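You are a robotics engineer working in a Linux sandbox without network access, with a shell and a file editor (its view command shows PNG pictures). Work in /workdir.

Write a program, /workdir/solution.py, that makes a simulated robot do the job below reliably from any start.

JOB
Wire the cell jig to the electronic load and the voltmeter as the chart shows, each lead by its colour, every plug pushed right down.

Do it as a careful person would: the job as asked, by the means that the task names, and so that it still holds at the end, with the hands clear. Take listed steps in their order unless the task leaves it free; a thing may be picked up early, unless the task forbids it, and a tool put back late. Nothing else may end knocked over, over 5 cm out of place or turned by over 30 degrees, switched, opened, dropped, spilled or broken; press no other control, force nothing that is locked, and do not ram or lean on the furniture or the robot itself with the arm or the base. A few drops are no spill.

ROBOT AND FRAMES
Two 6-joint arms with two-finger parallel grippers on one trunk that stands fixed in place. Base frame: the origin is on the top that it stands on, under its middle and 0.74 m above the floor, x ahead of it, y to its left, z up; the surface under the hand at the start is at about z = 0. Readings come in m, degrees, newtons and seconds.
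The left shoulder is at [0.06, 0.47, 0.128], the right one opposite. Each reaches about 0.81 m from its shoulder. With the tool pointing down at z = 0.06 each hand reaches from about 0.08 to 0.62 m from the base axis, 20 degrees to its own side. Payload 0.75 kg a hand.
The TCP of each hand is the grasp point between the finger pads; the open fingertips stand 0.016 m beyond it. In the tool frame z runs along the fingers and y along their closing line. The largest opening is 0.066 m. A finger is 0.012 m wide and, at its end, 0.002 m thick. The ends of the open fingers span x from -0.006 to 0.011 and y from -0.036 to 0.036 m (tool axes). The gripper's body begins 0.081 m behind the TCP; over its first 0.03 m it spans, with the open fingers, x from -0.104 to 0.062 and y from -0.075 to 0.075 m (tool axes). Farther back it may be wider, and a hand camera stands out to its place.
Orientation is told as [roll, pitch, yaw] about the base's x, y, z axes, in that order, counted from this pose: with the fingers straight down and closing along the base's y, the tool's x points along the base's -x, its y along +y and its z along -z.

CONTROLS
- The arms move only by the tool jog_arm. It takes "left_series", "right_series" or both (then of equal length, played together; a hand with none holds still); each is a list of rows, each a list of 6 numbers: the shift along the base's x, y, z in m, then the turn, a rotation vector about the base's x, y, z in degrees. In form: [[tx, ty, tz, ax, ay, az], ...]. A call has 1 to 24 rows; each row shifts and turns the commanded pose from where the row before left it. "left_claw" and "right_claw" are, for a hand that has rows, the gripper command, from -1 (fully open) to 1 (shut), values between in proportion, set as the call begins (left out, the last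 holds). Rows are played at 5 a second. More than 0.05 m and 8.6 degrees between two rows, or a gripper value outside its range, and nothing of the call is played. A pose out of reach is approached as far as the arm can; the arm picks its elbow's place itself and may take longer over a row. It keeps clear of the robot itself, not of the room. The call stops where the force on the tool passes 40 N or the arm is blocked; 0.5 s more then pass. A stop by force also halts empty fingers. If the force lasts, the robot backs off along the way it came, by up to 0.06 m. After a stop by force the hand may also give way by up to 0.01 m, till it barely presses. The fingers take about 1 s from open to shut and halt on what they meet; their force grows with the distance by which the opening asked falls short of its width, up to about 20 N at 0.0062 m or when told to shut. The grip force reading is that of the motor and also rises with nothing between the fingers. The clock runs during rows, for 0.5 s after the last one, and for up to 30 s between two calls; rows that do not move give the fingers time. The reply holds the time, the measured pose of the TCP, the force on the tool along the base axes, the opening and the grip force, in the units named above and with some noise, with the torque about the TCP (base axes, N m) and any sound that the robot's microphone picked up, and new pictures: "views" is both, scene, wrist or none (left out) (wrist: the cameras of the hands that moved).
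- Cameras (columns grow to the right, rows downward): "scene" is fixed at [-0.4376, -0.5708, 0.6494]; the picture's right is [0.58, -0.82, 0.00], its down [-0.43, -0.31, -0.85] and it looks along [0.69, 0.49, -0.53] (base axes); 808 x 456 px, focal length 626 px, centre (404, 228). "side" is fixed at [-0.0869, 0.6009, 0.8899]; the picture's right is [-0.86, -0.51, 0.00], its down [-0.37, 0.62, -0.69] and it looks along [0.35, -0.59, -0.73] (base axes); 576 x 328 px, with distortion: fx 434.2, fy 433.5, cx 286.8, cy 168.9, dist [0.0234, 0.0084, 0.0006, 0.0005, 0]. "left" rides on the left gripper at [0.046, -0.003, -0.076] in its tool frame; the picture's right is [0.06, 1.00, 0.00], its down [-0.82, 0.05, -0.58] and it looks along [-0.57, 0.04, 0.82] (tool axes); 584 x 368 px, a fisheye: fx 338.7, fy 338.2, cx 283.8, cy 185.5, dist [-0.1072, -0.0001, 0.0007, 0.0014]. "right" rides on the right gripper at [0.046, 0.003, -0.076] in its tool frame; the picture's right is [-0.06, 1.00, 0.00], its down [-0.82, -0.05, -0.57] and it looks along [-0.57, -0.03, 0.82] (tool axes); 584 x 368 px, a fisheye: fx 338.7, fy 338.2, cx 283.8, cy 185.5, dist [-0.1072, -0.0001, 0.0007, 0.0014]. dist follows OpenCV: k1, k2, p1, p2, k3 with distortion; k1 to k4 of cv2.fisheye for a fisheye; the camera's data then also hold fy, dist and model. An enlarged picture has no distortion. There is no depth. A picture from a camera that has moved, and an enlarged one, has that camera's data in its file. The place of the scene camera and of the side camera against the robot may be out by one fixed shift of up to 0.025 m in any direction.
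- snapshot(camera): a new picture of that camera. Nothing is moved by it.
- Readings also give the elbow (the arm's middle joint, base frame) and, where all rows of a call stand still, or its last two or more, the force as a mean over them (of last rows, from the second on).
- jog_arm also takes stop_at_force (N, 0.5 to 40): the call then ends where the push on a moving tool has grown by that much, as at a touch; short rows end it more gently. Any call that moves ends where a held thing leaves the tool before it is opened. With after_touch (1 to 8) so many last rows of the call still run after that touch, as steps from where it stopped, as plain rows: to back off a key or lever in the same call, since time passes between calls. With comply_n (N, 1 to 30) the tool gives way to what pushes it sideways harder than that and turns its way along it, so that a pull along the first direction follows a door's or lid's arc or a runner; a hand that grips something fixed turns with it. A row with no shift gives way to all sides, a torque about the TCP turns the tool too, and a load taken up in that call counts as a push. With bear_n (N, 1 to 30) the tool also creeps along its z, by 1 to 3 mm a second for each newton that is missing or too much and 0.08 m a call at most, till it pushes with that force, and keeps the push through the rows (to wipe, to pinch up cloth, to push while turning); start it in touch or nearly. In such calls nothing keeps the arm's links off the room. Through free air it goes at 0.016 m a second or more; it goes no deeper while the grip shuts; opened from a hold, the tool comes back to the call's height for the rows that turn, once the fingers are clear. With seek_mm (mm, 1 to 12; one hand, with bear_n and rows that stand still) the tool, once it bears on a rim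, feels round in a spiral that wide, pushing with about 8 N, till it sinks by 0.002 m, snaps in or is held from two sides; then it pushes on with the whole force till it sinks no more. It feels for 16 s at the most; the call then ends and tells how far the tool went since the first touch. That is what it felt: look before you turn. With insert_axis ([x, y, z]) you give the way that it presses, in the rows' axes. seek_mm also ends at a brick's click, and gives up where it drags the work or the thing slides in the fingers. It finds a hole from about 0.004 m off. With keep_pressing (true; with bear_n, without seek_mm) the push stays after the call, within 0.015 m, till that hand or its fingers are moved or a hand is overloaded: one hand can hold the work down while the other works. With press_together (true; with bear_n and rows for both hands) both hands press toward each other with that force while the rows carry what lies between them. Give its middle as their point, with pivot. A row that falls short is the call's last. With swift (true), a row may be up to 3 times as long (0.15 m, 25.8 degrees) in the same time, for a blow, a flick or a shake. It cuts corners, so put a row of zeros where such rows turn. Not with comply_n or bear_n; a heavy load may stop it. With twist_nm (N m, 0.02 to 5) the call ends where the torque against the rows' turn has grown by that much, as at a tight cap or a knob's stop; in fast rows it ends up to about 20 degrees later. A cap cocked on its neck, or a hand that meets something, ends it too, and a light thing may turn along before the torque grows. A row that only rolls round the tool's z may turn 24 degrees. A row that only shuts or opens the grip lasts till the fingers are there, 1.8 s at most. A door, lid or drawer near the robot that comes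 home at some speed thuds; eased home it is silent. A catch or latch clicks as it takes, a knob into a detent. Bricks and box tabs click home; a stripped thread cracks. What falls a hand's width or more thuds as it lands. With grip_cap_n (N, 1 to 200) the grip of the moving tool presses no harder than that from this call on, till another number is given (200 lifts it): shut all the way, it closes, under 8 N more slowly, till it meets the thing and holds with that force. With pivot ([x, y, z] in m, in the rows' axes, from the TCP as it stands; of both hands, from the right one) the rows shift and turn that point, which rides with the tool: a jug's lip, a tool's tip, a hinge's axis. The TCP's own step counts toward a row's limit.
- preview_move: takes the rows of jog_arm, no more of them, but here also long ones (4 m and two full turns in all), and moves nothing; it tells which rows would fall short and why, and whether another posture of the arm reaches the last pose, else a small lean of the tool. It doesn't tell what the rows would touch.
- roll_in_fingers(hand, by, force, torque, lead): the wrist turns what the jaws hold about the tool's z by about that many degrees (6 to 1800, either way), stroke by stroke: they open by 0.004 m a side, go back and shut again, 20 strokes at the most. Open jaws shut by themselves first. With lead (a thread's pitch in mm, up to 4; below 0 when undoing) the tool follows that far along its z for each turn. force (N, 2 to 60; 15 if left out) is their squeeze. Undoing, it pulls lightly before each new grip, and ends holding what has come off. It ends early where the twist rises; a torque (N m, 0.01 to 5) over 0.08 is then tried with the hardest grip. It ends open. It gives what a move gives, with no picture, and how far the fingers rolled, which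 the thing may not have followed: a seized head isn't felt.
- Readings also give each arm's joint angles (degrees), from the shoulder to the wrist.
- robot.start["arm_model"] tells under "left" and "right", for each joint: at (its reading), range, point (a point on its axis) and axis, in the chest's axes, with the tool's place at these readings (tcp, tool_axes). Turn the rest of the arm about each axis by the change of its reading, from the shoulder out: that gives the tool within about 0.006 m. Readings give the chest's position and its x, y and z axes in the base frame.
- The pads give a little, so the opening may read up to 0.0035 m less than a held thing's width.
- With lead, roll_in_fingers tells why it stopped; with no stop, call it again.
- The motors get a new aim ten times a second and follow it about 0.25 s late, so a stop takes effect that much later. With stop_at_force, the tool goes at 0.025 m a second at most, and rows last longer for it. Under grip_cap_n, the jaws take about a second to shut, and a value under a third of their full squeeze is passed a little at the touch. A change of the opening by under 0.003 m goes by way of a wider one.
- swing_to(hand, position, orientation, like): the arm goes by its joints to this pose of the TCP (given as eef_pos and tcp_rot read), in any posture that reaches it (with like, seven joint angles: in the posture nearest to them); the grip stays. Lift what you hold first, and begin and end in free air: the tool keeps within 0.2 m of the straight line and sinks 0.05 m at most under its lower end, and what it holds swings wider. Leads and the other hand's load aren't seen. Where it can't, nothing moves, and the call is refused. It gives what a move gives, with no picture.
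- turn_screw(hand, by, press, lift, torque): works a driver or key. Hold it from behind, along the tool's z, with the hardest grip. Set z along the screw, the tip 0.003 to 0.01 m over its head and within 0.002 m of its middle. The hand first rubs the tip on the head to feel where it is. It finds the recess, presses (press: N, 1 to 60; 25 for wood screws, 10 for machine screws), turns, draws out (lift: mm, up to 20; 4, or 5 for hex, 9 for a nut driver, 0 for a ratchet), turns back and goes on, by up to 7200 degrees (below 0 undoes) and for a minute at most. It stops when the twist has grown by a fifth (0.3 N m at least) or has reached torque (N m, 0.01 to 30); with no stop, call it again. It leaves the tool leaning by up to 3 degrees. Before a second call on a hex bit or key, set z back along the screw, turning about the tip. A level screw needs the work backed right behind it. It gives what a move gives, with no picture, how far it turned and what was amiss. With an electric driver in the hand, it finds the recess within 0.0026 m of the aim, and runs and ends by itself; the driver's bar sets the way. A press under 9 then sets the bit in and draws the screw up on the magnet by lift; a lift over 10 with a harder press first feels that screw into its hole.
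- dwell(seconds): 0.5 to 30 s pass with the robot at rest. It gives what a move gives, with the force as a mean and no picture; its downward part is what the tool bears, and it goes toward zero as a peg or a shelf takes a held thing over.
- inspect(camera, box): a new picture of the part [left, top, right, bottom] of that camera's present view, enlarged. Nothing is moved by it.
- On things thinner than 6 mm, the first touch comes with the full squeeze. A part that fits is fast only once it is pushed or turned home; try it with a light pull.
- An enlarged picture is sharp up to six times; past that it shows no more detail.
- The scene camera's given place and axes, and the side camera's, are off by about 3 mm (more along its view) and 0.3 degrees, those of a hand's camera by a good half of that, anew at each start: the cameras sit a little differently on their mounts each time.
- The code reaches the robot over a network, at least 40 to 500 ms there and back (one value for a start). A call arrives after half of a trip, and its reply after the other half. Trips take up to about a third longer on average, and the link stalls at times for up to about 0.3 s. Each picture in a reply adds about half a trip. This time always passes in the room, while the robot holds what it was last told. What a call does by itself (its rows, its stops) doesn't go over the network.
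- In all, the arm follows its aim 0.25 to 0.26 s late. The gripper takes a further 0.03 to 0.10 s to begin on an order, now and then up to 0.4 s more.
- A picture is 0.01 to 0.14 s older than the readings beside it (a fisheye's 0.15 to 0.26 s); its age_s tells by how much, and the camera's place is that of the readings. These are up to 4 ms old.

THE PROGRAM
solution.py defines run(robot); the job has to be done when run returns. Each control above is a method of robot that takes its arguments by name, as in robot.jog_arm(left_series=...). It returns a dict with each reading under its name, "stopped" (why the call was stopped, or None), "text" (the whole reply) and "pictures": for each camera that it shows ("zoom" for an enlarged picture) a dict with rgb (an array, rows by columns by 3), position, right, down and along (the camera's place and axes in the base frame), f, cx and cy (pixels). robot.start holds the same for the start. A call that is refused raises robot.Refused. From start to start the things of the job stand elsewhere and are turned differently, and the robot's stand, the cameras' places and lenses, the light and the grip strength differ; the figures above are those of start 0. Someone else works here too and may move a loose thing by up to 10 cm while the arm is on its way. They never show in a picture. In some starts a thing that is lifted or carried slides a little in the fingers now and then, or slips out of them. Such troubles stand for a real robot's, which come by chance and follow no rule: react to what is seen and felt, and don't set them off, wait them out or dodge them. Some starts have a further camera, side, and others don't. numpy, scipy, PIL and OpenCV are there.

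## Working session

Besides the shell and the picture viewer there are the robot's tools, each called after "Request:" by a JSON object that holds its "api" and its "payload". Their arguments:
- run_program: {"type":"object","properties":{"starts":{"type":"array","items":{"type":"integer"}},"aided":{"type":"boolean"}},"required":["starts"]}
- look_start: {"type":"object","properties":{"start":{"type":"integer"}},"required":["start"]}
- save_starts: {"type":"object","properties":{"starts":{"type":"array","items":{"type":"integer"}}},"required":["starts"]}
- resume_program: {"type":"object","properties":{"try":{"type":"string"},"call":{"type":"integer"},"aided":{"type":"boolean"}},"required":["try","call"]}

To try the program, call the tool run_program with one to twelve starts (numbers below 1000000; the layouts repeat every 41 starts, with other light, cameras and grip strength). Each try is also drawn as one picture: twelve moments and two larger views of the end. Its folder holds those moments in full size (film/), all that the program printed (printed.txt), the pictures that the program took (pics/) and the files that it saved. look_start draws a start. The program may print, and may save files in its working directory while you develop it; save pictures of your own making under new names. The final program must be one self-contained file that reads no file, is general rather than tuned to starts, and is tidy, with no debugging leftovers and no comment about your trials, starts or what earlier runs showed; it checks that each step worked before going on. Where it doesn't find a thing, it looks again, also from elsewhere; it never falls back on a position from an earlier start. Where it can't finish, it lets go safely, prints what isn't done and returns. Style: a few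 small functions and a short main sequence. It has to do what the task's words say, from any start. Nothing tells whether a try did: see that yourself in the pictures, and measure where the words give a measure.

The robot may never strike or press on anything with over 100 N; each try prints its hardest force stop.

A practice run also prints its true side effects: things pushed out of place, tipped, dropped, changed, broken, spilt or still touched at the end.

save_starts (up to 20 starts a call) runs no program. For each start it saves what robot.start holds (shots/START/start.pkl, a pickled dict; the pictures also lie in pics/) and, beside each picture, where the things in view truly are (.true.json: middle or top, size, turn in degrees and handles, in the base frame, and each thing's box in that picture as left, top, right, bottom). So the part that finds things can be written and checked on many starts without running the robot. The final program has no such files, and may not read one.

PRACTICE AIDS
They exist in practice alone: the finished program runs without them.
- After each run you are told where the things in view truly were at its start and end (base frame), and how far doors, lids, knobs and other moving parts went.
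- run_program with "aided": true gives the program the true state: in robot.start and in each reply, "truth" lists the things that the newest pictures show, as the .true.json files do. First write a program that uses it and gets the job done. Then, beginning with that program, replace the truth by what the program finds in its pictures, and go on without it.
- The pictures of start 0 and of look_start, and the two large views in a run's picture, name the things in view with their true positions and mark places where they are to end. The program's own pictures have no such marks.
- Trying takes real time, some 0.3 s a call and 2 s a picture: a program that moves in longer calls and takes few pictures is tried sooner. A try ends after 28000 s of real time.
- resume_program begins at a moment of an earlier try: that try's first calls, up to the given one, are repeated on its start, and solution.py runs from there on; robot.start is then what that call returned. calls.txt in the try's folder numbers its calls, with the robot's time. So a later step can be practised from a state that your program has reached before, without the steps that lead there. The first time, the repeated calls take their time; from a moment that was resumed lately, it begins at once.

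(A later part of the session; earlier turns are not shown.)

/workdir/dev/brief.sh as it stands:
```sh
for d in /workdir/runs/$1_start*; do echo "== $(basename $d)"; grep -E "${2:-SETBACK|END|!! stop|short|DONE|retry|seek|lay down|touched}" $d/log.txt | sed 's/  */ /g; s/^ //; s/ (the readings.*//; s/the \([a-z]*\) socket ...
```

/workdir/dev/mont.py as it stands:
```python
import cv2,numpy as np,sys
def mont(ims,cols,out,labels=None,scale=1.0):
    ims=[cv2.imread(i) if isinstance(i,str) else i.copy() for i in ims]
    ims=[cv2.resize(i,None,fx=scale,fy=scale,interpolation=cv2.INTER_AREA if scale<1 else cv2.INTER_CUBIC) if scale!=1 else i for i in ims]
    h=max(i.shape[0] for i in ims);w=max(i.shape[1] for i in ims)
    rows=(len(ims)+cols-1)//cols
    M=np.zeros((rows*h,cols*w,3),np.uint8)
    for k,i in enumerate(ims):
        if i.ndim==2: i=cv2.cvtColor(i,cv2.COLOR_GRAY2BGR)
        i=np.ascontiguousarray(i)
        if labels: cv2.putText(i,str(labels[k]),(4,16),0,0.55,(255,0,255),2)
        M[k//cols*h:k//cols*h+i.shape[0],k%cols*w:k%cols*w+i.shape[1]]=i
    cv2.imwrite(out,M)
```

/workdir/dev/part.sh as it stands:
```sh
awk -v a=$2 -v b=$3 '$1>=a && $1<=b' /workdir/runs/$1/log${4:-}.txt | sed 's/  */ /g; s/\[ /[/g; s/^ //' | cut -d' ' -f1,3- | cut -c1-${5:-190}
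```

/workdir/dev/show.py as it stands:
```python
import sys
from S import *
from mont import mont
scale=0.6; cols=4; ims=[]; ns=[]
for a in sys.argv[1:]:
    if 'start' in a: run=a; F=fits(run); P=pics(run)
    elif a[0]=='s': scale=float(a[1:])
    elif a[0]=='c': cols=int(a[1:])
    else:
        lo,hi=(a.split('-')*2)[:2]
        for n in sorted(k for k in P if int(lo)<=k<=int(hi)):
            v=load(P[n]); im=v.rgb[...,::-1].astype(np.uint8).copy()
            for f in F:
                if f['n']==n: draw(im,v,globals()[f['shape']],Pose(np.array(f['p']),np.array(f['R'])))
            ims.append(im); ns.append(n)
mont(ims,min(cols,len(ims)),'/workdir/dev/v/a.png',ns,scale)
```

Request:
{"api": "run_program", "payload": {"starts": [1025,1040,1063,2050,2065,2051,2052,2053,2057,2058,2059,2060], "aided": true}}

```text
start 1025: the program ran to its end; ended at 878 s after 534 calls; force stops 0; side effects: none; picture: runs/025_start1025/film.png
truly, at the start (base frame, m): red test lead middle [0.198, -0.003, 0.004]; red banana plug middle [0.243, 0.216, 0.007], turned -69.0 degrees; red banana plug middle [0.14, -0.218, 0.007], turned 117.0 degrees; black test lead middle [0.235, -0.12, 0.003]; black banana plug middle [0.235, 0.103, 0.007], turned -178.0 degrees; black banana plug middle [0.235, -0.344, 0.007], turned -119.0 degrees; yellow test lead middle [0.126, -0.009, 0.003]; yellow banana plug middle [0.167, 0.21, 0.007], turned -108.0 degrees; yellow banana plug middle [0.085, -0.229, 0.007], turned -109.0 degrees; blue test lead middle [0.178, -0.166, 0.003]; blue banana plug middle [0.194, 0.043, 0.007], turned 154.0 degrees; blue banana plug middle [0.166, -0.379, 0.007], turned 152.0 degrees; electronic load middle [0.333, 0.071,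 0.023], turned -87.0 degrees; cell test jig middle [0.342, -0.125, 0.029], turned -90.0 degrees; wiring chart middle [0.533, -0.087, 0.133], turned -90.0 degrees; bench voltmeter middle [0.342, -0.34, 0.02], turned -90.0 degrees
truly, at the end (base frame, m): red test lead middle [0.286, -0.004, 0.068]; red banana plug middle [0.289, 0.093, 0.058], turned 4.0 degrees; red banana plug middle [0.3, -0.056, 0.046], turned -118.0 degrees; black test lead middle [0.335, -0.069, 0.145]; black banana plug middle [0.292, 0.043, 0.058], turned -176.0 degrees; black banana plug middle [0.297, -0.188, 0.046], turned -15.0 degrees; yellow test lead middle [0.333, -0.237, 0.135]; yellow banana plug middle [0.299, -0.1, 0.046], turned 178.0 degrees; yellow banana plug middle [0.3, -0.365, 0.052], turned -39.0 degrees; blue test lead middle [0.285, -0.184, 0.062]; blue banana plug middle [0.298, -0.144, 0.046], turned 177.0 degrees; blue banana plug middle [0.3, -0.315, 0.052], turned -29.0 degrees; cell sensing card middle [0.283, 0.333, 0.026], turned -90.0 degrees; green terminal plug middle [0.225, 0.333, 0.019], turned -90.0 degrees; yellow blade fuse middle [0.225, 0.413, 0.018], turned -90.0 degrees; silver knob middle [0.16, 0.373, 0.014], turned 90.0 degrees

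start 1040: the program ran to its end; ended at 528 s after 449 calls; force stops 0; side effects: none; picture: runs/025_start1040/film.png
truly, at the start (base frame, m): red test lead middle [0.135, 0.137, 0.003]; red banana plug middle [0.123, 0.36, 0.007], turned -89.0 degrees; red banana plug middle [0.134, -0.087, 0.007], turned -104.0 degrees; black test lead middle [0.244, 0.097, 0.003]; black banana plug middle [0.236, 0.32, 0.007], turned -95.0 degrees; black banana plug middle [0.252, -0.127, 0.007], turned -96.0 degrees; yellow test lead middle [0.078, 0.059, 0.003]; yellow banana plug middle [0.067, 0.282, 0.007], turned -94.0 degrees; yellow banana plug middle [0.089, -0.165, 0.007], turned -95.0 degrees; blue test lead middle [0.164, 0.043, 0.003]; blue banana plug middle [0.175, 0.266, 0.007], turned -100.0 degrees; blue banana plug middle [0.152, -0.18, 0.007], turned -100.0 degrees; electronic load middle [0.329, 0.275, 0.023], turned -93.0 degrees; cell test jig middle [0.342, 0.075, 0.029], turned -90.0 degrees; cell sensing card middle [0.283, 0.533, 0.026], turned -90.0 degrees; cell sensing card middle [0.345, 0.533, 0.026], turned 90.0 degrees
truly, at the end (base frame, m): red test lead middle [0.344, 0.196, 0.122]; red banana plug middle [0.289, 0.302, 0.058], turned -171.0 degrees; red banana plug middle [0.295, 0.137, 0.046], turned 21.0 degrees; black test lead middle [0.348, 0.129, 0.126]; black banana plug middle [0.286, 0.252, 0.058], turned -176.0 degrees; black banana plug middle [0.3, 0.005, 0.046], turned -4.0 degrees; yellow test lead middle [0.323, -0.04, 0.099]; yellow banana plug middle [0.296, 0.093, 0.046], turned 179.0 degrees; yellow banana plug middle [0.3, -0.153, 0.052], turned -2.0 degrees; blue test lead middle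 [0.36, -0.046, 0.128]; blue banana plug middle [0.298, 0.049, 0.046], turned 157.0 degrees; blue banana plug middle [0.302, -0.103, 0.052], turned -3.0 degrees; electronic load middle [0.329, 0.275, 0.023], turned -93.0 degrees; cell sensing card middle [0.283, 0.533, 0.026], turned -90.0 degrees; green terminal plug middle [0.225, 0.533, 0.019], turned -90.0 degrees; bench voltmeter middle [0.343, -0.129, 0.02], turned -92.0 degrees

start 1063: the program ran to its end; ended at 629 s after 448 calls; force stops 0; side effects: none; picture: runs/025_start1063/film.png
truly, at the start (base frame, m): red test lead middle [0.193, -0.051, 0.003]; red banana plug middle [0.166, 0.17, 0.007], turned -81.0 degrees; red banana plug middle [0.23, -0.272, 0.007], turned -135.0 degrees; black test lead middle [0.283, -0.142, 0.003]; black banana plug middle [0.284, 0.082, 0.007], turned -98.0 degrees; black banana plug middle [0.282, -0.365, 0.007], turned -99.0 degrees; yellow test lead middle [0.165, -0.05, 0.004]; yellow banana plug middle [0.218, 0.165, 0.007], turned -9.0 degrees; yellow banana plug middle [0.142, -0.269, 0.007], turned 175.0 degrees; blue test lead middle [0.216, -0.198, 0.003]; blue banana plug middle [0.236, 0.025, 0.007], turned -119.0 degrees; blue banana plug middle [0.197, -0.42, 0.007], turned -127.0 degrees; electronic load middle [0.38, 0.096, 0.023], turned -92.0 degrees; cell test jig middle [0.392, -0.125, 0.029], turned -90.0 degrees; bench voltmeter middle [0.377, -0.344, 0.02], turned -86.0 degrees; wiring chart middle [0.576, -0.132, 0.133], turned -90.0 degrees
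truly, at the end (base frame, m): red test lead middle [0.337, -0.022, 0.085]; red banana plug middle [0.339, 0.122, 0.058], turned -6.0 degrees; red banana plug middle [0.35, -0.058, 0.046], turned -31.0 degrees; black test lead middle [0.388, -0.069, 0.13]; black banana plug middle [0.337, 0.072, 0.058], turned 180.0 degrees; black banana plug middle [0.35, -0.191, 0.046], turned -12.0 degrees; yellow test lead middle [0.381, -0.243, 0.134]; yellow banana plug middle [0.35, -0.103, 0.046], turned 164.0 degrees; yellow banana plug middle [0.337, -0.372, 0.052], turned -22.0 degrees; blue test lead middle [0.32, -0.189, 0.065]; blue banana plug middle [0.35, -0.147, 0.046], turned 153.0 degrees; blue banana plug middle [0.334, -0.322, 0.052], turned -16.0 degrees; green terminal plug middle [0.275, 0.333, 0.019], turned -90.0 degrees; silver knob middle [0.21, 0.373, 0.014], turned 90.0 degrees; cell sensing card middle [0.333, 0.333, 0.026], turned -90.0 degrees; yellow blade fuse middle [0.275, 0.413, 0.018], turned -90.0 degrees

start 2050: the program ran to its end; ended at 685 s after 451 calls; force stops 0; side effects: none; picture: runs/025_start2050/film.png
truly, at the start (base frame, m): red test lead middle [0.198, -0.003, 0.004]; red banana plug middle [0.243, 0.216, 0.007], turned -69.0 degrees; red banana plug middle [0.14, -0.218, 0.007], turned 117.0 degrees; black test lead middle [0.235, -0.12, 0.003]; black banana plug middle [0.235, 0.103, 0.007], turned -178.0 degrees; black banana plug middle [0.235, -0.344, 0.007], turned -119.0 degrees; yellow test lead middle [0.126, -0.009, 0.003]; yellow banana plug middle [0.167, 0.21, 0.007], turned -108.0 degrees; yellow banana plug middle [0.085, -0.229, 0.007], turned -109.0 degrees; blue test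 lead middle [0.178, -0.166, 0.003]; blue banana plug middle [0.194, 0.043, 0.007], turned 154.0 degrees; blue banana plug middle [0.166, -0.379, 0.007], turned 152.0 degrees; red clock module middle [0.345, 0.413, 0.016], turned 90.0 degrees; monitor board leaflet middle [0.517, 0.605, 0.133], turned -90.0 degrees; blue relay middle [0.283, 0.413, 0.024], turned -90.0 degrees; cell sensing card middle [0.345, 0.333, 0.026], turned 90.0 degrees
truly, at the end (base frame, m): red test lead middle [0.291, 0.016, 0.054]; red banana plug middle [0.289, 0.093, 0.058], turned -176.0 degrees; red banana plug middle [0.3, -0.056, 0.046], turned -21.0 degrees; black test lead middle [0.336, -0.071, 0.144]; black banana plug middle [0.292, 0.043, 0.058], turned 179.0 degrees; black banana plug middle [0.298, -0.188, 0.046], turned -14.0 degrees; yellow test lead middle [0.338, -0.237, 0.129]; yellow banana plug middle [0.299, -0.1, 0.046], turned 177.0 degrees; yellow banana plug middle [0.3, -0.365, 0.052], turned -39.0 degrees; blue test lead middle [0.285, -0.184, 0.063]; blue banana plug middle [0.298, -0.144, 0.046], turned 176.0 degrees; blue banana plug middle [0.3, -0.315, 0.052], turned -29.0 degrees; cell sensing card middle [0.283, 0.333, 0.026], turned -90.0 degrees; green terminal plug middle [0.225, 0.333, 0.019], turned -90.0 degrees; yellow blade fuse middle [0.225, 0.413, 0.018], turned -90.0 degrees; silver knob middle [0.16, 0.373, 0.014], turned 90.0 degrees

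start 2065: the program ran to its end; ended at 689 s after 479 calls; force stops 2, the hardest at 48 N; side effects: none; picture: runs/025_start2065/film.png
truly, at the start (base frame, m): red test lead middle [0.135, 0.137, 0.003]; red banana plug middle [0.123, 0.36, 0.007], turned -89.0 degrees; red banana plug middle [0.134, -0.087, 0.007], turned -104.0 degrees; black test lead middle [0.244, 0.097, 0.003]; black banana plug middle [0.236, 0.32, 0.007], turned -95.0 degrees; black banana plug middle [0.252, -0.127, 0.007], turned -96.0 degrees; yellow test lead middle [0.078, 0.059, 0.003]; yellow banana plug middle [0.066, 0.282, 0.007], turned -94.0 degrees; yellow banana plug middle [0.089, -0.165, 0.007], turned -95.0 degrees; blue test lead middle [0.164, 0.043, 0.003]; blue banana plug middle [0.175, 0.266, 0.007], turned -100.0 degrees; blue banana plug middle [0.153, -0.18, 0.007], turned -100.0 degrees; bench voltmeter middle [0.343, -0.129, 0.02], turned -92.0 degrees; electronic load middle [0.329, 0.275, 0.023], turned -93.0 degrees; cell test jig middle [0.342, 0.075, 0.029], turned -90.0 degrees; cell sensing card middle [0.345, 0.533, 0.026], turned 90.0 degrees
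truly, at the end (base frame, m): red test lead middle [0.346, 0.2, 0.118]; red banana plug middle [0.289, 0.302, 0.058], turned -171.0 degrees; red banana plug middle [0.295, 0.136, 0.046], turned 21.0 degrees; black test lead middle [0.349, 0.133, 0.12]; black banana plug middle [0.286, 0.252, 0.058], turned 180.0 degrees; black banana plug middle [0.3, 0.005, 0.046], turned 13.0 degrees; yellow test lead middle [0.345, -0.039, 0.131]; yellow banana plug middle [0.297, 0.092, 0.046], turned 179.0 degrees; yellow banana plug middle [0.3, -0.153, 0.052], turned -3.0 degrees; blue test lead middle [0.36, -0.037, 0.134]; blue banana plug middle [0.298, 0.049, 0.046], turned 162.0 degrees; blue banana plug middle [0.302, -0.103, 0.052], turned -3.0 degrees; electronic load middle [0.329, 0.275, 0.023], turned -93.0 degrees; cell sensing card middle [0.283, 0.533, 0.026], turned -90.0 degrees; green terminal plug middle [0.225, 0.533, 0.019], turned -90.0 degrees; bench voltmeter middle [0.343, -0.129, 0.02], turned -92.0 degrees

start 2051: the program ran to its end; ended at 536 s after 405 calls; force stops 0; side effects: none; picture: runs/025_start2051/film.png
truly, at the start (base frame, m): red test lead middle [0.257, -0.024, 0.003]; red banana plug middle [0.254, 0.2, 0.007], turned -97.0 degrees; red banana plug middle [0.26, -0.247, 0.007], turned -98.0 degrees; black test lead middle [0.306, -0.119, 0.003]; black banana plug middle [0.322, 0.099, 0.011], turned -133.0 degrees; black banana plug middle [0.314, -0.34, 0.007], turned 161.0 degrees; yellow test lead middle [0.181, -0.034, 0.003]; yellow banana plug middle [0.203, 0.188, 0.007], turned -103.0 degrees; yellow banana plug middle [0.159, -0.257, 0.007], turned -104.0 degrees; blue test lead middle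 [0.318, -0.042, 0.004]; blue banana plug middle [0.317, 0.181, 0.007], turned -89.0 degrees; blue banana plug middle [0.327, -0.264, 0.007], turned 115.0 degrees; electronic load middle [0.44, 0.2, 0.023], turned -95.0 degrees; cell test jig middle [0.442, -0.025, 0.029], turned -90.0 degrees; bench voltmeter middle [0.428, -0.233, 0.02], turned -88.0 degrees; wiring chart middle [0.631, -0.007, 0.133], turned -90.0 degrees
truly, at the end (base frame, m): red test lead middle [0.449, 0.112, 0.131]; red banana plug middle [0.401, 0.228, 0.058], turned 175.0 degrees; red banana plug middle [0.4, 0.041, 0.046], turned -1.0 degrees; black test lead middle [0.443, 0.05, 0.129]; black banana plug middle [0.396, 0.179, 0.058], turned -179.0 degrees; black banana plug middle [0.4, -0.091, 0.046], turned 4.0 degrees; yellow test lead middle [0.437, -0.144, 0.13]; yellow banana plug middle [0.4, -0.003, 0.046], turned 162.0 degrees; yellow banana plug middle [0.387, -0.259, 0.052], turned 0.0 degrees; blue test lead middle [0.377, -0.101, 0.055]; blue banana plug middle [0.4, -0.047, 0.046], turned 161.0 degrees; blue banana plug middle [0.385, -0.21, 0.052], turned 5.0 degrees; green terminal plug middle [0.325, 0.433, 0.019], turned -90.0 degrees; silver knob middle [0.26, 0.473, 0.014], turned 90.0 degrees; cell sensing card middle [0.383, 0.433, 0.026], turned -90.0 degrees; yellow blade fuse middle [0.325, 0.513, 0.018], turned -90.0 degrees

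start 2052: the program ran to its end; ended at 627 s after 450 calls; force stops 0; side effects: none; picture: runs/025_start2052/film.png
truly, at the start (base frame, m): red test lead middle [0.212, -0.176, 0.003]; red banana plug middle [0.215, 0.047, 0.007], turned -98.0 degrees; red banana plug middle [0.21, -0.4, 0.007], turned -99.0 degrees; black test lead middle [0.285, -0.12, 0.003]; black banana plug middle [0.285, 0.104, 0.007], turned -104.0 degrees; black banana plug middle [0.285, -0.343, 0.007], turned -105.0 degrees; yellow test lead middle [0.132, -0.089, 0.003]; yellow banana plug middle [0.167, 0.132, 0.007], turned -106.0 degrees; yellow banana plug middle [0.098, -0.31, 0.007], turned -107.0 degrees; blue test lead middle [0.243, -0.168, 0.003]; blue banana plug middle [0.246, 0.055, 0.007], turned -98.0 degrees; blue banana plug middle [0.24, -0.392, 0.007], turned -99.0 degrees; electronic load middle [0.391, 0.096, 0.023], turned -88.0 degrees; bench voltmeter middle [0.384, -0.325, 0.02], turned -102.0 degrees; cell test jig middle [0.392, -0.125, 0.029], turned -90.0 degrees; wiring chart middle [0.574, -0.125, 0.133], turned -90.0 degrees
truly, at the end (base frame, m): red test lead middle [0.395, 0.006, 0.141]; red banana plug middle [0.348, 0.12, 0.058], turned 156.0 degrees; red banana plug middle [0.35, -0.059, 0.046], turned -12.0 degrees; black test lead middle [0.39, -0.055, 0.139]; black banana plug middle [0.35, 0.07, 0.058], turned 176.0 degrees; black banana plug middle [0.35, -0.191, 0.046], turned -6.0 degrees; yellow test lead middle [0.345, -0.244, 0.077]; yellow banana plug middle [0.35, -0.103, 0.046], turned 161.0 degrees; yellow banana plug middle [0.338, -0.34, 0.052], turned -16.0 degrees; blue test lead middle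 [0.348, -0.192, 0.08]; blue banana plug middle [0.351, -0.147, 0.048], turned 151.0 degrees; blue banana plug middle [0.348, -0.291, 0.052], turned -12.0 degrees; green terminal plug middle [0.275, 0.333, 0.019], turned -90.0 degrees; silver knob middle [0.21, 0.373, 0.014], turned 90.0 degrees; cell sensing card middle [0.333, 0.333, 0.026], turned -90.0 degrees; yellow blade fuse middle [0.275, 0.413, 0.018], turned -90.0 degrees

start 2053: the program ran to its end; ended at 525 s after 424 calls; force stops 0; side effects: none; picture: runs/025_start2053/film.png
truly, at the start (base frame, m): red test lead middle [0.175, 0.109, 0.003]; red banana plug middle [0.173, 0.332, 0.007], turned -97.0 degrees; red banana plug middle [0.177, -0.115, 0.007], turned -98.0 degrees; black test lead middle [0.293, 0.046, 0.003]; black banana plug middle [0.292, 0.269, 0.007], turned -97.0 degrees; black banana plug middle [0.295, -0.178, 0.007], turned -98.0 degrees; yellow test lead middle [0.157, -0.057, 0.003]; yellow banana plug middle [0.141, 0.165, 0.007], turned -93.0 degrees; yellow banana plug middle [0.173, -0.28, 0.007], turned -94.0 degrees; blue test lead middle [0.243, 0.081, 0.003]; blue banana plug middle [0.235, 0.304, 0.007], turned -95.0 degrees; blue banana plug middle [0.251, -0.143, 0.007], turned -96.0 degrees; bench voltmeter middle [0.39, -0.171, 0.02], turned -91.0 degrees; electronic load middle [0.392, 0.226, 0.023], turned -87.0 degrees; cell test jig middle [0.392, 0.025, 0.029], turned -90.0 degrees; wiring chart middle [0.577, 0.067, 0.133], turned -90.0 degrees
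truly, at the end (base frame, m): red test lead middle [0.378, 0.197, 0.091]; red banana plug middle [0.349, 0.248, 0.058], turned -179.0 degrees; red banana plug middle [0.35, 0.091, 0.046], turned 3.0 degrees; black test lead middle [0.394, 0.081, 0.141]; black banana plug middle [0.351, 0.198, 0.058], turned -175.0 degrees; black banana plug middle [0.35, -0.041, 0.046], turned -4.0 degrees; yellow test lead middle [0.345, -0.103, 0.101]; yellow banana plug middle [0.35, 0.047, 0.046], turned 0.0 degrees; yellow banana plug middle [0.348, -0.196, 0.052], turned -180.0 degrees; blue test lead middle [0.385, -0.067, 0.154]; blue banana plug middle [0.35, 0.003, 0.046], turned 165.0 degrees; blue banana plug middle [0.349, -0.146, 0.052], turned -4.0 degrees; green terminal plug middle [0.275, 0.483, 0.019], turned -90.0 degrees; cell sensing card middle [0.333, 0.483, 0.026], turned -90.0 degrees; silver knob middle [0.21, 0.523, 0.014], turned 90.0 degrees; electronic load middle [0.392, 0.226, 0.023], turned -87.0 degrees

start 2057: the program ran to its end; ended at 595 s after 393 calls; force stops 0; side effects: none; picture: runs/025_start2057/film.png
truly, at the start (base frame, m): red test lead middle [0.148, -0.065, 0.003]; red banana plug middle [0.149, 0.158, 0.007], turned -98.0 degrees; red banana plug middle [0.147, -0.289, 0.007], turned -99.0 degrees; black test lead middle [0.23, -0.081, 0.003]; black banana plug middle [0.227, 0.142, 0.007], turned -89.0 degrees; black banana plug middle [0.228, -0.305, 0.007], turned -87.0 degrees; yellow test lead middle [0.125, 0.011, 0.003]; yellow banana plug middle [0.137, 0.234, 0.007], turned -101.0 degrees; yellow banana plug middle [0.112, -0.212, 0.007], turned -102.0 degrees; blue test lead middle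 [0.213, -0.157, 0.003]; blue banana plug middle [0.21, 0.066, 0.007], turned -92.0 degrees; blue banana plug middle [0.219, -0.381, 0.007], turned -96.0 degrees; electronic load middle [0.327, 0.125, 0.023], turned -86.0 degrees; cell test jig middle [0.342, -0.075, 0.029], turned -90.0 degrees; wiring chart middle [0.519, -0.089, 0.133], turned -90.0 degrees; bench voltmeter middle [0.338, -0.283, 0.02], turned -94.0 degrees
truly, at the end (base frame, m): red test lead middle [0.296, 0.057, 0.057]; red banana plug middle [0.283, 0.147, 0.058], turned 175.0 degrees; red banana plug middle [0.3, -0.005, 0.046], turned -20.0 degrees; black test lead middle [0.336, -0.015, 0.14]; black banana plug middle [0.286, 0.097, 0.058], turned -179.0 degrees; black banana plug middle [0.296, -0.137, 0.046], turned -1.0 degrees; yellow test lead middle [0.32, -0.183, 0.147]; yellow banana plug middle [0.298, -0.049, 0.046], turned 150.0 degrees; yellow banana plug middle [0.294, -0.304, 0.052], turned -14.0 degrees; blue test lead middle [0.362, -0.178, 0.105]; blue banana plug middle [0.297, -0.093, 0.046], turned 152.0 degrees; blue banana plug middle [0.299, -0.255, 0.052], turned -5.0 degrees; cell sensing card middle [0.283, 0.383, 0.026], turned -90.0 degrees; green terminal plug middle [0.225, 0.383, 0.019], turned -90.0 degrees; silver knob middle [0.16, 0.423, 0.014], turned 90.0 degrees; cell sensing card middle [0.345, 0.383, 0.026], turned 90.0 degrees

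start 2058: the program ran to its end; ended at 555 s after 402 calls; force stops 0; side effects: none; picture: runs/025_start2058/film.png
truly, at the start (base frame, m): red test lead middle [0.205, -0.027, 0.003]; red banana plug middle [0.197, 0.196, 0.007], turned -95.0 degrees; red banana plug middle [0.214, -0.251, 0.007], turned -96.0 degrees; black test lead middle [0.288, -0.018, 0.003]; black banana plug middle [0.281, 0.205, 0.007], turned -96.0 degrees; black banana plug middle [0.294, -0.242, 0.007], turned -97.0 degrees; yellow test lead middle [0.169, 0.047, 0.003]; yellow banana plug middle [0.174, 0.27, 0.007], turned -99.0 degrees; yellow banana plug middle [0.163, -0.176, 0.007], turned -100.0 degrees; blue test lead middle [0.249, -0.082, 0.003]; blue banana plug middle [0.237, 0.141, 0.007], turned -94.0 degrees; blue banana plug middle [0.26, -0.305, 0.007], turned -96.0 degrees; electronic load middle [0.38, 0.206, 0.023], turned -83.0 degrees; bench voltmeter middle [0.387, -0.253, 0.02], turned -94.0 degrees; cell test jig middle [0.392, -0.025, 0.029], turned -90.0 degrees; wiring chart middle [0.574, -0.025, 0.133], turned -90.0 degrees
truly, at the end (base frame, m): red test lead middle [0.392, 0.117, 0.135]; red banana plug middle [0.335, 0.225, 0.058], turned -176.0 degrees; red banana plug middle [0.35, 0.041, 0.046], turned -7.0 degrees; black test lead middle [0.388, 0.052, 0.134]; black banana plug middle [0.342, 0.176, 0.058], turned 179.0 degrees; black banana plug middle [0.35, -0.091, 0.046], turned 4.0 degrees; yellow test lead middle [0.371, -0.142, 0.143]; yellow banana plug middle [0.35, -0.003, 0.046], turned 169.0 degrees; yellow banana plug middle [0.344, -0.275, 0.052], turned -7.0 degrees; blue test lead middle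 [0.388, -0.143, 0.152]; blue banana plug middle [0.35, -0.047, 0.046], turned 168.0 degrees; blue banana plug middle [0.348, -0.225, 0.052], turned -6.0 degrees; green terminal plug middle [0.275, 0.433, 0.019], turned -90.0 degrees; cell sensing card middle [0.333, 0.433, 0.026], turned -90.0 degrees; silver knob middle [0.21, 0.473, 0.014], turned 90.0 degrees; bench voltmeter middle [0.388, -0.253, 0.02], turned -94.0 degrees

start 2059: the program ran to its end; ended at 760 s after 486 calls; force stops 0; side effects: none; picture: runs/025_start2059/film.png
truly, at the start (base frame, m): red test lead middle [0.166, 0.096, 0.003]; red banana plug middle [0.167, 0.32, 0.007], turned -98.0 degrees; red banana plug middle [0.165, -0.127, 0.007], turned -99.0 degrees; black test lead middle [0.234, 0.02, 0.003]; black banana plug middle [0.253, 0.242, 0.007], turned -126.0 degrees; black banana plug middle [0.232, -0.203, 0.007], turned -103.0 degrees; yellow test lead middle [0.106, 0.03, 0.003]; yellow banana plug middle [0.115, 0.253, 0.007], turned -99.0 degrees; yellow banana plug middle [0.098, -0.194, 0.007], turned -101.0 degrees; blue test lead middle [0.215, 0.137, 0.003]; blue banana plug middle [0.234, 0.36, 0.007], turned -106.0 degrees; blue banana plug middle [0.197, -0.086, 0.007], turned -105.0 degrees; electronic load middle [0.33, 0.242, 0.023], turned -93.0 degrees; bench voltmeter middle [0.34, -0.167, 0.02], turned -96.0 degrees; cell test jig middle [0.342, 0.025, 0.029], turned -90.0 degrees; wiring chart middle [0.532, 0.053, 0.133], turned -90.0 degrees
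truly, at the end (base frame, m): red test lead middle [0.293, 0.172, 0.06]; red banana plug middle [0.289, 0.271, 0.058], turned -174.0 degrees; red banana plug middle [0.296, 0.088, 0.046], turned -3.0 degrees; black test lead middle [0.329, 0.106, 0.123]; black banana plug middle [0.286, 0.221, 0.058], turned 10.0 degrees; black banana plug middle [0.3, -0.043, 0.046], turned -2.0 degrees; yellow test lead middle [0.297, -0.092, 0.093]; yellow banana plug middle [0.298, 0.044, 0.046], turned -179.0 degrees; yellow banana plug middle [0.296, -0.187, 0.052], turned -3.0 degrees; blue test lead middle [0.283, -0.069, 0.061]; blue banana plug middle [0.299, 0.0, 0.046], turned 172.0 degrees; blue banana plug middle [0.301, -0.138, 0.052], turned -3.0 degrees; electronic load middle [0.329, 0.243, 0.023], turned -94.0 degrees; cell sensing card middle [0.283, 0.483, 0.026], turned -90.0 degrees; green terminal plug middle [0.225, 0.483, 0.019], turned -90.0 degrees; cell sensing card middle [0.345, 0.483, 0.026], turned 90.0 degrees

start 2060: the program ran to its end; ended at 506 s after 432 calls; force stops 0; side effects: none; picture: runs/025_start2060/film.png
truly, at the start (base frame, m): red test lead middle [0.237, -0.162, 0.003]; red banana plug middle [0.239, 0.061, 0.007], turned -98.0 degrees; red banana plug middle [0.235, -0.386, 0.007], turned -99.0 degrees; black test lead middle [0.336, -0.06, 0.003]; black banana plug middle [0.34, 0.163, 0.007], turned -99.0 degrees; black banana plug middle [0.331, -0.283, 0.007], turned -100.0 degrees; yellow test lead middle [0.189, 0.039, 0.003]; yellow banana plug middle [0.171, 0.261, 0.007], turned -93.0 degrees; yellow banana plug middle [0.207, -0.184, 0.007], turned -94.0 degrees; blue test lead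 middle [0.282, -0.07, 0.003]; blue banana plug middle [0.294, 0.153, 0.007], turned -101.0 degrees; blue banana plug middle [0.27, -0.293, 0.007], turned -102.0 degrees; electronic load middle [0.442, 0.145, 0.023], turned -90.0 degrees; bench voltmeter middle [0.429, -0.285, 0.02], turned -82.0 degrees; cell test jig middle [0.442, -0.075, 0.029], turned -90.0 degrees; green terminal plug middle [0.325, 0.383, 0.019], turned -90.0 degrees
truly, at the end (base frame, m): red test lead middle [0.448, 0.053, 0.131]; red banana plug middle [0.4, 0.17, 0.058], turned -173.0 degrees; red banana plug middle [0.4, -0.009, 0.046], turned -18.0 degrees; black test lead middle [0.446, -0.01, 0.135]; black banana plug middle [0.4, 0.12, 0.058], turned -178.0 degrees; black banana plug middle [0.4, -0.141, 0.046], turned -3.0 degrees; yellow test lead middle [0.419, -0.188, 0.145]; yellow banana plug middle [0.4, -0.053, 0.046], turned 176.0 degrees; yellow banana plug middle [0.391, -0.316, 0.052], turned -8.0 degrees; blue test lead middle [0.43, -0.194, 0.154]; blue banana plug middle [0.4, -0.097, 0.046], turned 171.0 degrees; blue banana plug middle [0.384, -0.266, 0.052], turned -13.0 degrees; silver knob middle [0.26, 0.423, 0.014], turned 90.0 degrees; green terminal plug middle [0.325, 0.383, 0.019], turned -90.0 degrees; cell sensing card middle [0.383, 0.383, 0.026], turned -90.0 degrees; yellow blade fuse middle [0.325, 0.463, 0.018], turned -90.0 degrees
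```

```bash
cd /workdir; sh dev/brief.sh 025 'SETBACK|!! stop|retry|seek|lay down|touched' 120; grep -n "DONE" runs/025_start2052/log.txt
```

```text
== 025_start1025
95 touched [-5. 16.2 11.6]
252 touched [-2.5 -9.2 9.4]
259 retry: the red plug has slipped in the fingers
260 lay down at [190.0 -60.0 6.9] ypr[-104 0.0 0.0]
264 SETBACK could not line the plug up with red jig
318 seek 10 None ['[0.0005, 0.0067, -0.0012]']
372 lay down at [100.0 150.0 6.9] ypr[135 0.0 0.0]
== 025_start1040
48 touched [-6.7 5.8 11.4]
292 retry: cable [197.3 308.5 7.0] (85, 0, 0) 44
304 touched [-3.6 4.8 24.2]
307 lay down at [130.0 330.0 6.9] ypr[114 0.0 0.0]
== 025_start1063
342 lay down at [250.0 -120.0 6.9] ypr[-73 0.0 0.0]
368 touched [3.2 5. 9.7]
== 025_start2050
== 025_start2051
== 025_start2052
79 touched [-6. 15. 9.]
83 touched [-3.3 10.3 11.4]
396 retry: the red plug has slipped in the fingers
397 lay down at [190.0 180.0 6.9] ypr[124 0.0 0.0]
401 SETBACK could not line the plug up with red load
== 025_start2053
35 touched [ -7.2 -12.5 9.1]
89 touched [-2. 0.7 10.7]
290 touched [ 3.2 -1.2 13. ]
== 025_start2057
87 touched [-4.6 12.3 8.6]
226 touched [ 0.3 -6.7 9.6]
== 025_start2058
81 touched [-6. 8. 13.9]
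362 touched [ 0.8 -1.9 8.6]
== 025_start2059
88 retry: cable [281.8 150.1 7.0] (100, 0, 0) 44
93 touched [-1.3 0.4 12. ]
97 SETBACK no grip on the black cable
111 retry: cable [284.1 153.9 7.0] (100, 0, 0) 44
122 touched [-5.3 9.3 15. ]
125 lay down at [190.0 210.0 6.9] ypr[115 0.0 0.0]
193 touched [-2.8 -1.1 19.3]
406 touched [ 0.7 -5.5 13.5]
== 025_start2060
== 025_start2065
290 retry: cable [202.5 313.2 7.0] (85, 0, 0) 36
302 mv l 3 [204.2 308.9 16.1] trail [0.2 1.1 10.7] F [-2.3 2.1 4.8] w 33.7 q [-48 -12 149 0 38 3] !! the force on the to
304 SETBACK the left arm did not get where it was sent
308 retry: cable [202.7 313.5 6.9] (85, 0, 0) 37
320 mv l 3 [204.2 308.4 16.0] trail [1.1 -1.7 7.2] F [-2.3 1.8 5.5] w 33.3 q [-48 -12 149 -1 38 7] !! the force on the t
322 SETBACK the left arm did not get where it was sent
326 retry: cable [203.4 313.1 7.0] (85, 0, 0) 37
338 touched [-2.7 1.6 23.1]
341 lay down at [130.0 330.0 6.9] ypr[114 0.0 0.0]
31:  62   91.4 DONE the black socket of the jig
59: 118  167.4 DONE the black socket of the load
83: 173  243.9 DONE the blue socket of the voltmeter
102: 228  321.4 DONE the blue socket of the jig
125: 279  391.7 DONE the yellow socket of the jig
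146: 319  444.9 DONE the yellow socket of the voltmeter
170: 367  510.6 DONE the red socket of the jig
214: 445  617.2 DONE the red socket of the load
```

```bash
cd /workdir && sh dev/part.sh 025_start2052 196 232 2 190 | grep -v track; sh dev/part.sh 025_start2065 298 303 2 330; cd dev; python show.py 025_start2052 205-240 s0.55 c4
```

```text
196 lying q0.75 [243.5 34.3 7.5] ypr[108 -1.6 -1.5] fingertip at [0.0 0.7 -3.6] F [2.7 2.6 4.1] TRUE [0.243, 0.04, 0.007] tilt 90
197 mv r 1 [244.2 26.2 16.7] trail [-2.1 -0.6 1.3] F [0.8 1.1 2.6] w 13.0 q [61 30 94 40 38 105]
197 closed w 13.0 miss [0.0 0.6 -1.6]
198 mv r 7 [241.3 23.3 87.8] trail [-5.4 -2.3 -17.6] F [-0.7 0.5 -6.6] w 13.0 q [61 24 89 32 50 116]
199 held q0.58 tip[-0.4 -0.9 -4.4] ypr[1 5.2 0.0]
199 insert the blue socket of the jig cost 0.3 az -15 easiest 0.3
200 mv r 15 [258.3 -122.6 114.6] trail [-2.0 0.9 -5.0] F [0.6 11. -3. ] w 13.0 q [85 19 107 -59 81 124]
202 mv r 4 [276.3 -158.4 151.0] trail [-3.9 1.5 -6.3] F [0.1 4.8 -2.9] w 13.0 q [75 5 108 -42 74 103]
203 ins q0.87 tip [-70.3 -33.9 77.9] tilt [-18.9 -1.3] held q0.40 tip[-0.3 -0.9 -3.9] ypr[1 4.1 -0.0] F [0.1 4.8 -2.9] TRUE [0.284, -0.162, 0.135] tilt 18
204 mv r 6 [283.9 -131.2 101.5] trail [-1.9 -0.9 1.1] F [1. -2. 2.1] w 13.0 q [81 19 110 -62 76 126]
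206 mv r 3 [296.9 -132.0 84.7] trail [-3.6 -2.0 1.3] F [-3.1 -6.4 2.6] w 12.7 q [80 22 110 -64 74 128]
208 mv r 4 [315.9 -134.0 107.2] trail [-4.1 -0.6 -8.1] F [-0.2 -0.7 -6.5] w 12.7 q [77 20 108 -64 74 124]
209 mv r 4 [342.6 -142.7 102.6] trail [-1.9 1.8 2.6] F [-0.3 2.6 4.3] w 12.7 q [73 20 109 -67 70 124]
210 mv r 3 [342.6 -145.8 81.6] trail [-0.4 -2.0 3.1] F [0.8 2.1 3.2] w 12.7 q [73 22 111 -69 69 127]
211 ins q0.47 tip [7.2 -2.5 6.7] tilt [0.2 -0.4] held q0.31 tip[-0.4 -0.9 -4.6] ypr[0 5.2 0.0] F [0.8 2.1 3.2] TRUE [0.355, -0.151, 0.069] tilt 3
212 mv r 2 [336.4 -140.7 77.4] trail [-1.1 -3.3 -0.2] F [-0.9 -9.4 1.1] w 12.7 q [74 23 110 -68 70 128]
213 ins q0.44 tip [0.9 0.8 2.2] tilt [0.2 -0.4] held q0.31 tip[-0.4 -0.9 -4.6] ypr[0 5.2 0.0] F [-0.9 -9.4 1.1] TRUE [0.349, -0.146, 0.066] tilt 3
214 mv r 4 [335.7 -141.5 72.5] trail [-0.3 -0.5 3.0] F [0.1 3. 4.3] w 12.7 q [74 24 110 -68 70 130]
215 ins q0.44 tip [-0.3 0.2 -2.4] tilt [0.3 0.3] held q0.31 tip[-0.4 -0.9 -4.6] ypr[0 5.2 0.0] F [0.1 3. 4.3] TRUE [0.348, -0.147, 0.061] tilt 3
216 mv r 4 [336.0 -141.5 70.3] trail [-1.2 0.3 5.8] F [1.4 2.7 4.4] w 12.7 q [74 24 111 -68 70 130]
217 ins q0.44 tip [0.1 0.0 -4.6] tilt [0.3 0.1] held q0.30 tip[-0.4 -0.9 -4.6] ypr[0 5.2 0.0] F [1.4 2.7 4.4] TRUE [0.349, -0.147, 0.058] tilt 3
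218 mv r 3 [336.3 -141.4 67.0] trail [-0.7 -0.1 6.3] F [-0.6 0.8 6.2] w 12.7 q [74 24 111 -69 69 130]
219 mv r 3 [336.3 -141.4 64.1] trail [-1.6 -1.4 6.1] F [-4.1 -7. 9.9] w 12.7 q [74 25 111 -69 69 130]
220 mv r 3 [336.1 -141.4 62.5] trail [-2.3 0.2 9.0] F [-5.9 -5.2 13.3] w 12.7 q [74 25 111 -69 69 131]
221 mv r 3 [336.2 -141.1 61.4] trail [-2.8 1.5 12.1] F [-7.1 -7. 17.2] w 12.7 q [74 25 111 -70 69 132]
222 mv r 3 [336.2 -140.9 59.5] trail [-3.3 3.2 14.6] F [-8.2 -7.3 21.8] w 12.7 q [74 26 111 -70 69 132]
223 mv r 3 [336.5 -140.9 59.3] trail [-3.7 4.2 18.2] F [-8.1 -9.4 24.3] w 12.7 q [74 26 111 -70 69 132]
224 mv r 2 [337.5 -141.1 58.7] trail [-3.3 4.4 19.2] F [-10.9 -6.7 27.9] w 13.0 q [74 26 111 -70 69 132]
225 mv r 3 [337.8 -141.4 58.9] trail [-2.5 3.5 16.4] F [-7. -5.8 19.8] w 13.0 q [74 25 111 -69 68 132]
226 mv r 5 [337.8 -141.2 58.6] trail [-0.8 4.7 23.7] F [-8.6 -11.2 29.8] w 13.0 q [74 26 111 -69 68 132] !! None snap []
226 pushed [-8.6 -11.2 29.8] True
227 mv r 5 [338.9 -141.1 57.8] trail [-0.0 -3.2 -1.0] F [1.3 -3.9 -1.2] w 12.7 q [73 26 109 -67 69 129]
228 DONE the blue socket of the jig
229 mv r 1 [339.0 -141.1 57.8] trail [0.1 -3.2 -1.0] F [1.1 -0.5 0.1] w 27.8 q [73 26 109 -67 69 129]
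230 mv r 4 [311.7 -135.0 72.4] trail [0.1 -0.1 -5.9] F [3.5 9.1 -5.3] w 27.8 q [78 23 111 -66 71 130]
231 mv r 4 [267.3 -125.9 126.0] trail [-0.5 -2.7 -7.2] F [0.4 0. -6.2] w 27.8 q [84 18 108 -61 81 124]
232 mv r 2 [267.8 -121.4 160.6] trail [0.0 1.8 -9.4] F [0.3 0.9 -6.6] w 27.8 q [84 15 105 -61 84 119]
298 mv l 3 [204.5 308.3 33.8] trail [0.2 0.0 5.7] F [1.4 -0.8 4.4] w 33.7 q [-48 -16 148 0 43 4]
299 mv l 3 [203.9 308.7 27.0] trail [0.0 0.1 5.5] F [0.4 -0.3 4.8] w 33.7 q [-48 -15 148 0 41 4]
300 mv l 2 [204.2 308.8 21.5] trail [0.1 0.1 5.2] F [0.5 -1.6 5. ] w 33.7 q [-48 -14 149 0 40 4]
301 mv l 2 [203.8 309.1 16.4] trail [0.0 0.8 5.3] F [0. -0.4 4. ] w 33.7 q [-48 -12 149 0 39 5]
302 mv l 3 [204.2 308.9 16.1] trail [0.2 1.1 10.7] F [-2.3 2.1 4.8] w 33.7 q [-48 -12 149 0 38 3] !! stopped in row 3 (left hand): the force on the tool passed its limit at 48 N (the readings are from after the stop); the commanded pose is now the measured one None []
303 mv l 1 [205.1 309.8 16.1] trail [0.9 0.9 0.0] F [-0.3 1.4 0.3] w 27.7 q [-48 -12 149 0 38 3]
```

View /workdir/dev/v/a.png

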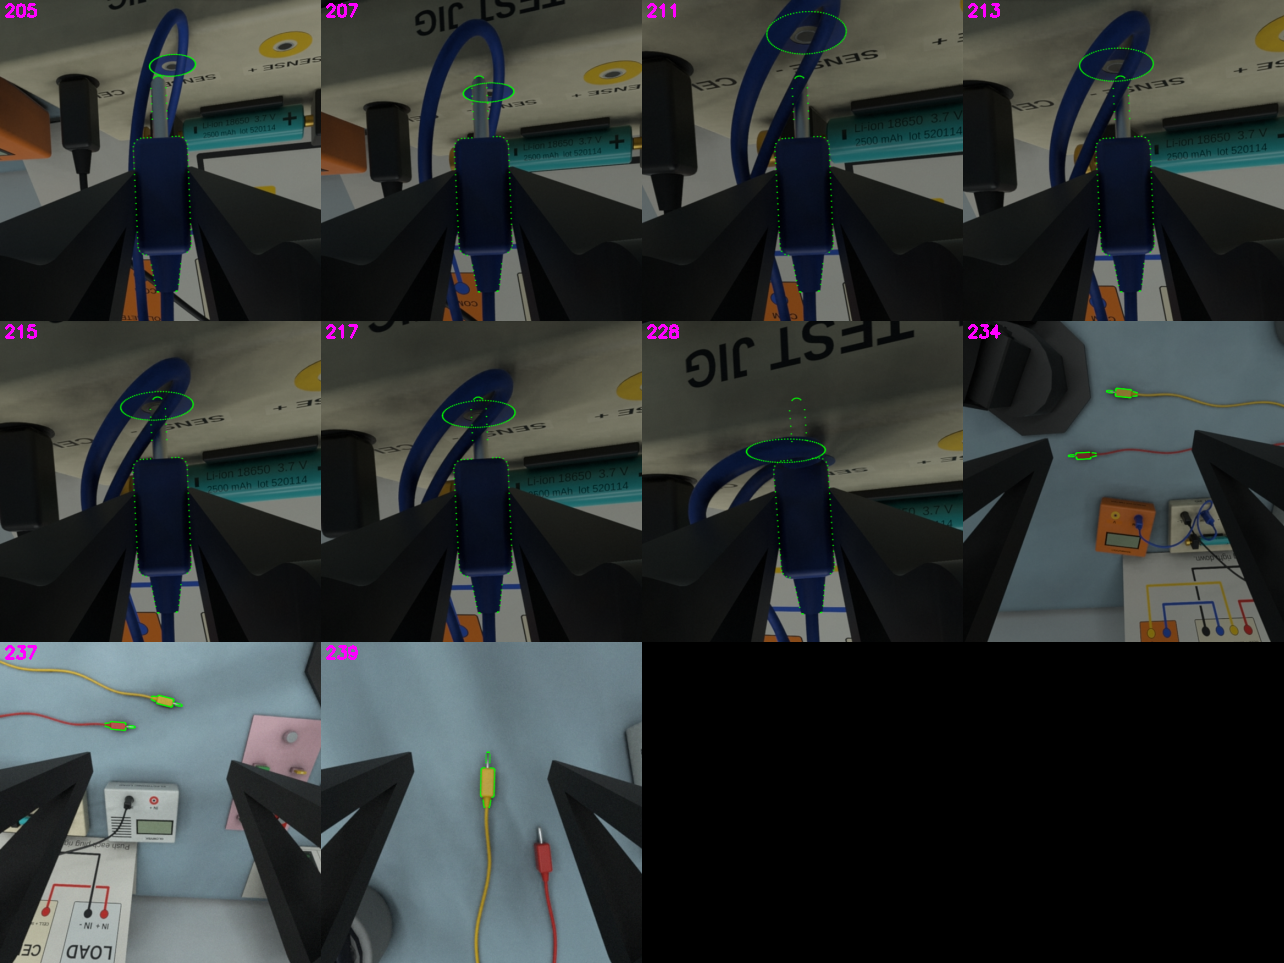

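```bash
cd /workdir/dev && ls ../runs/025_start2052/pics | head -6; for s in 1025 1063 2050 2051 2052 2053 2057 2059; do echo $s $(ls ../runs/025_start$s/pics | grep -c side); done; python - <<'E'
import cv2
from mont import mont
S=[1025,1063,2050,2051,2052,2053,2057,2059]
ims=[cv2.imread(f'/workdir/runs/025_start{s}/film.png') for s in S]
print(ims[0].shape)
mont([i[600:,:640] for i in ims],3,'v/a.png',S,0.85)
E
```

```text
000_left.json
000_left.png
000_right.json
000_right.png
000_scene.json
000_scene.png
1025 2
1063 2
2050 2
2051 2
2052 2
2053 2
2057 2
2059 2
(1000, 1280, 3)
```

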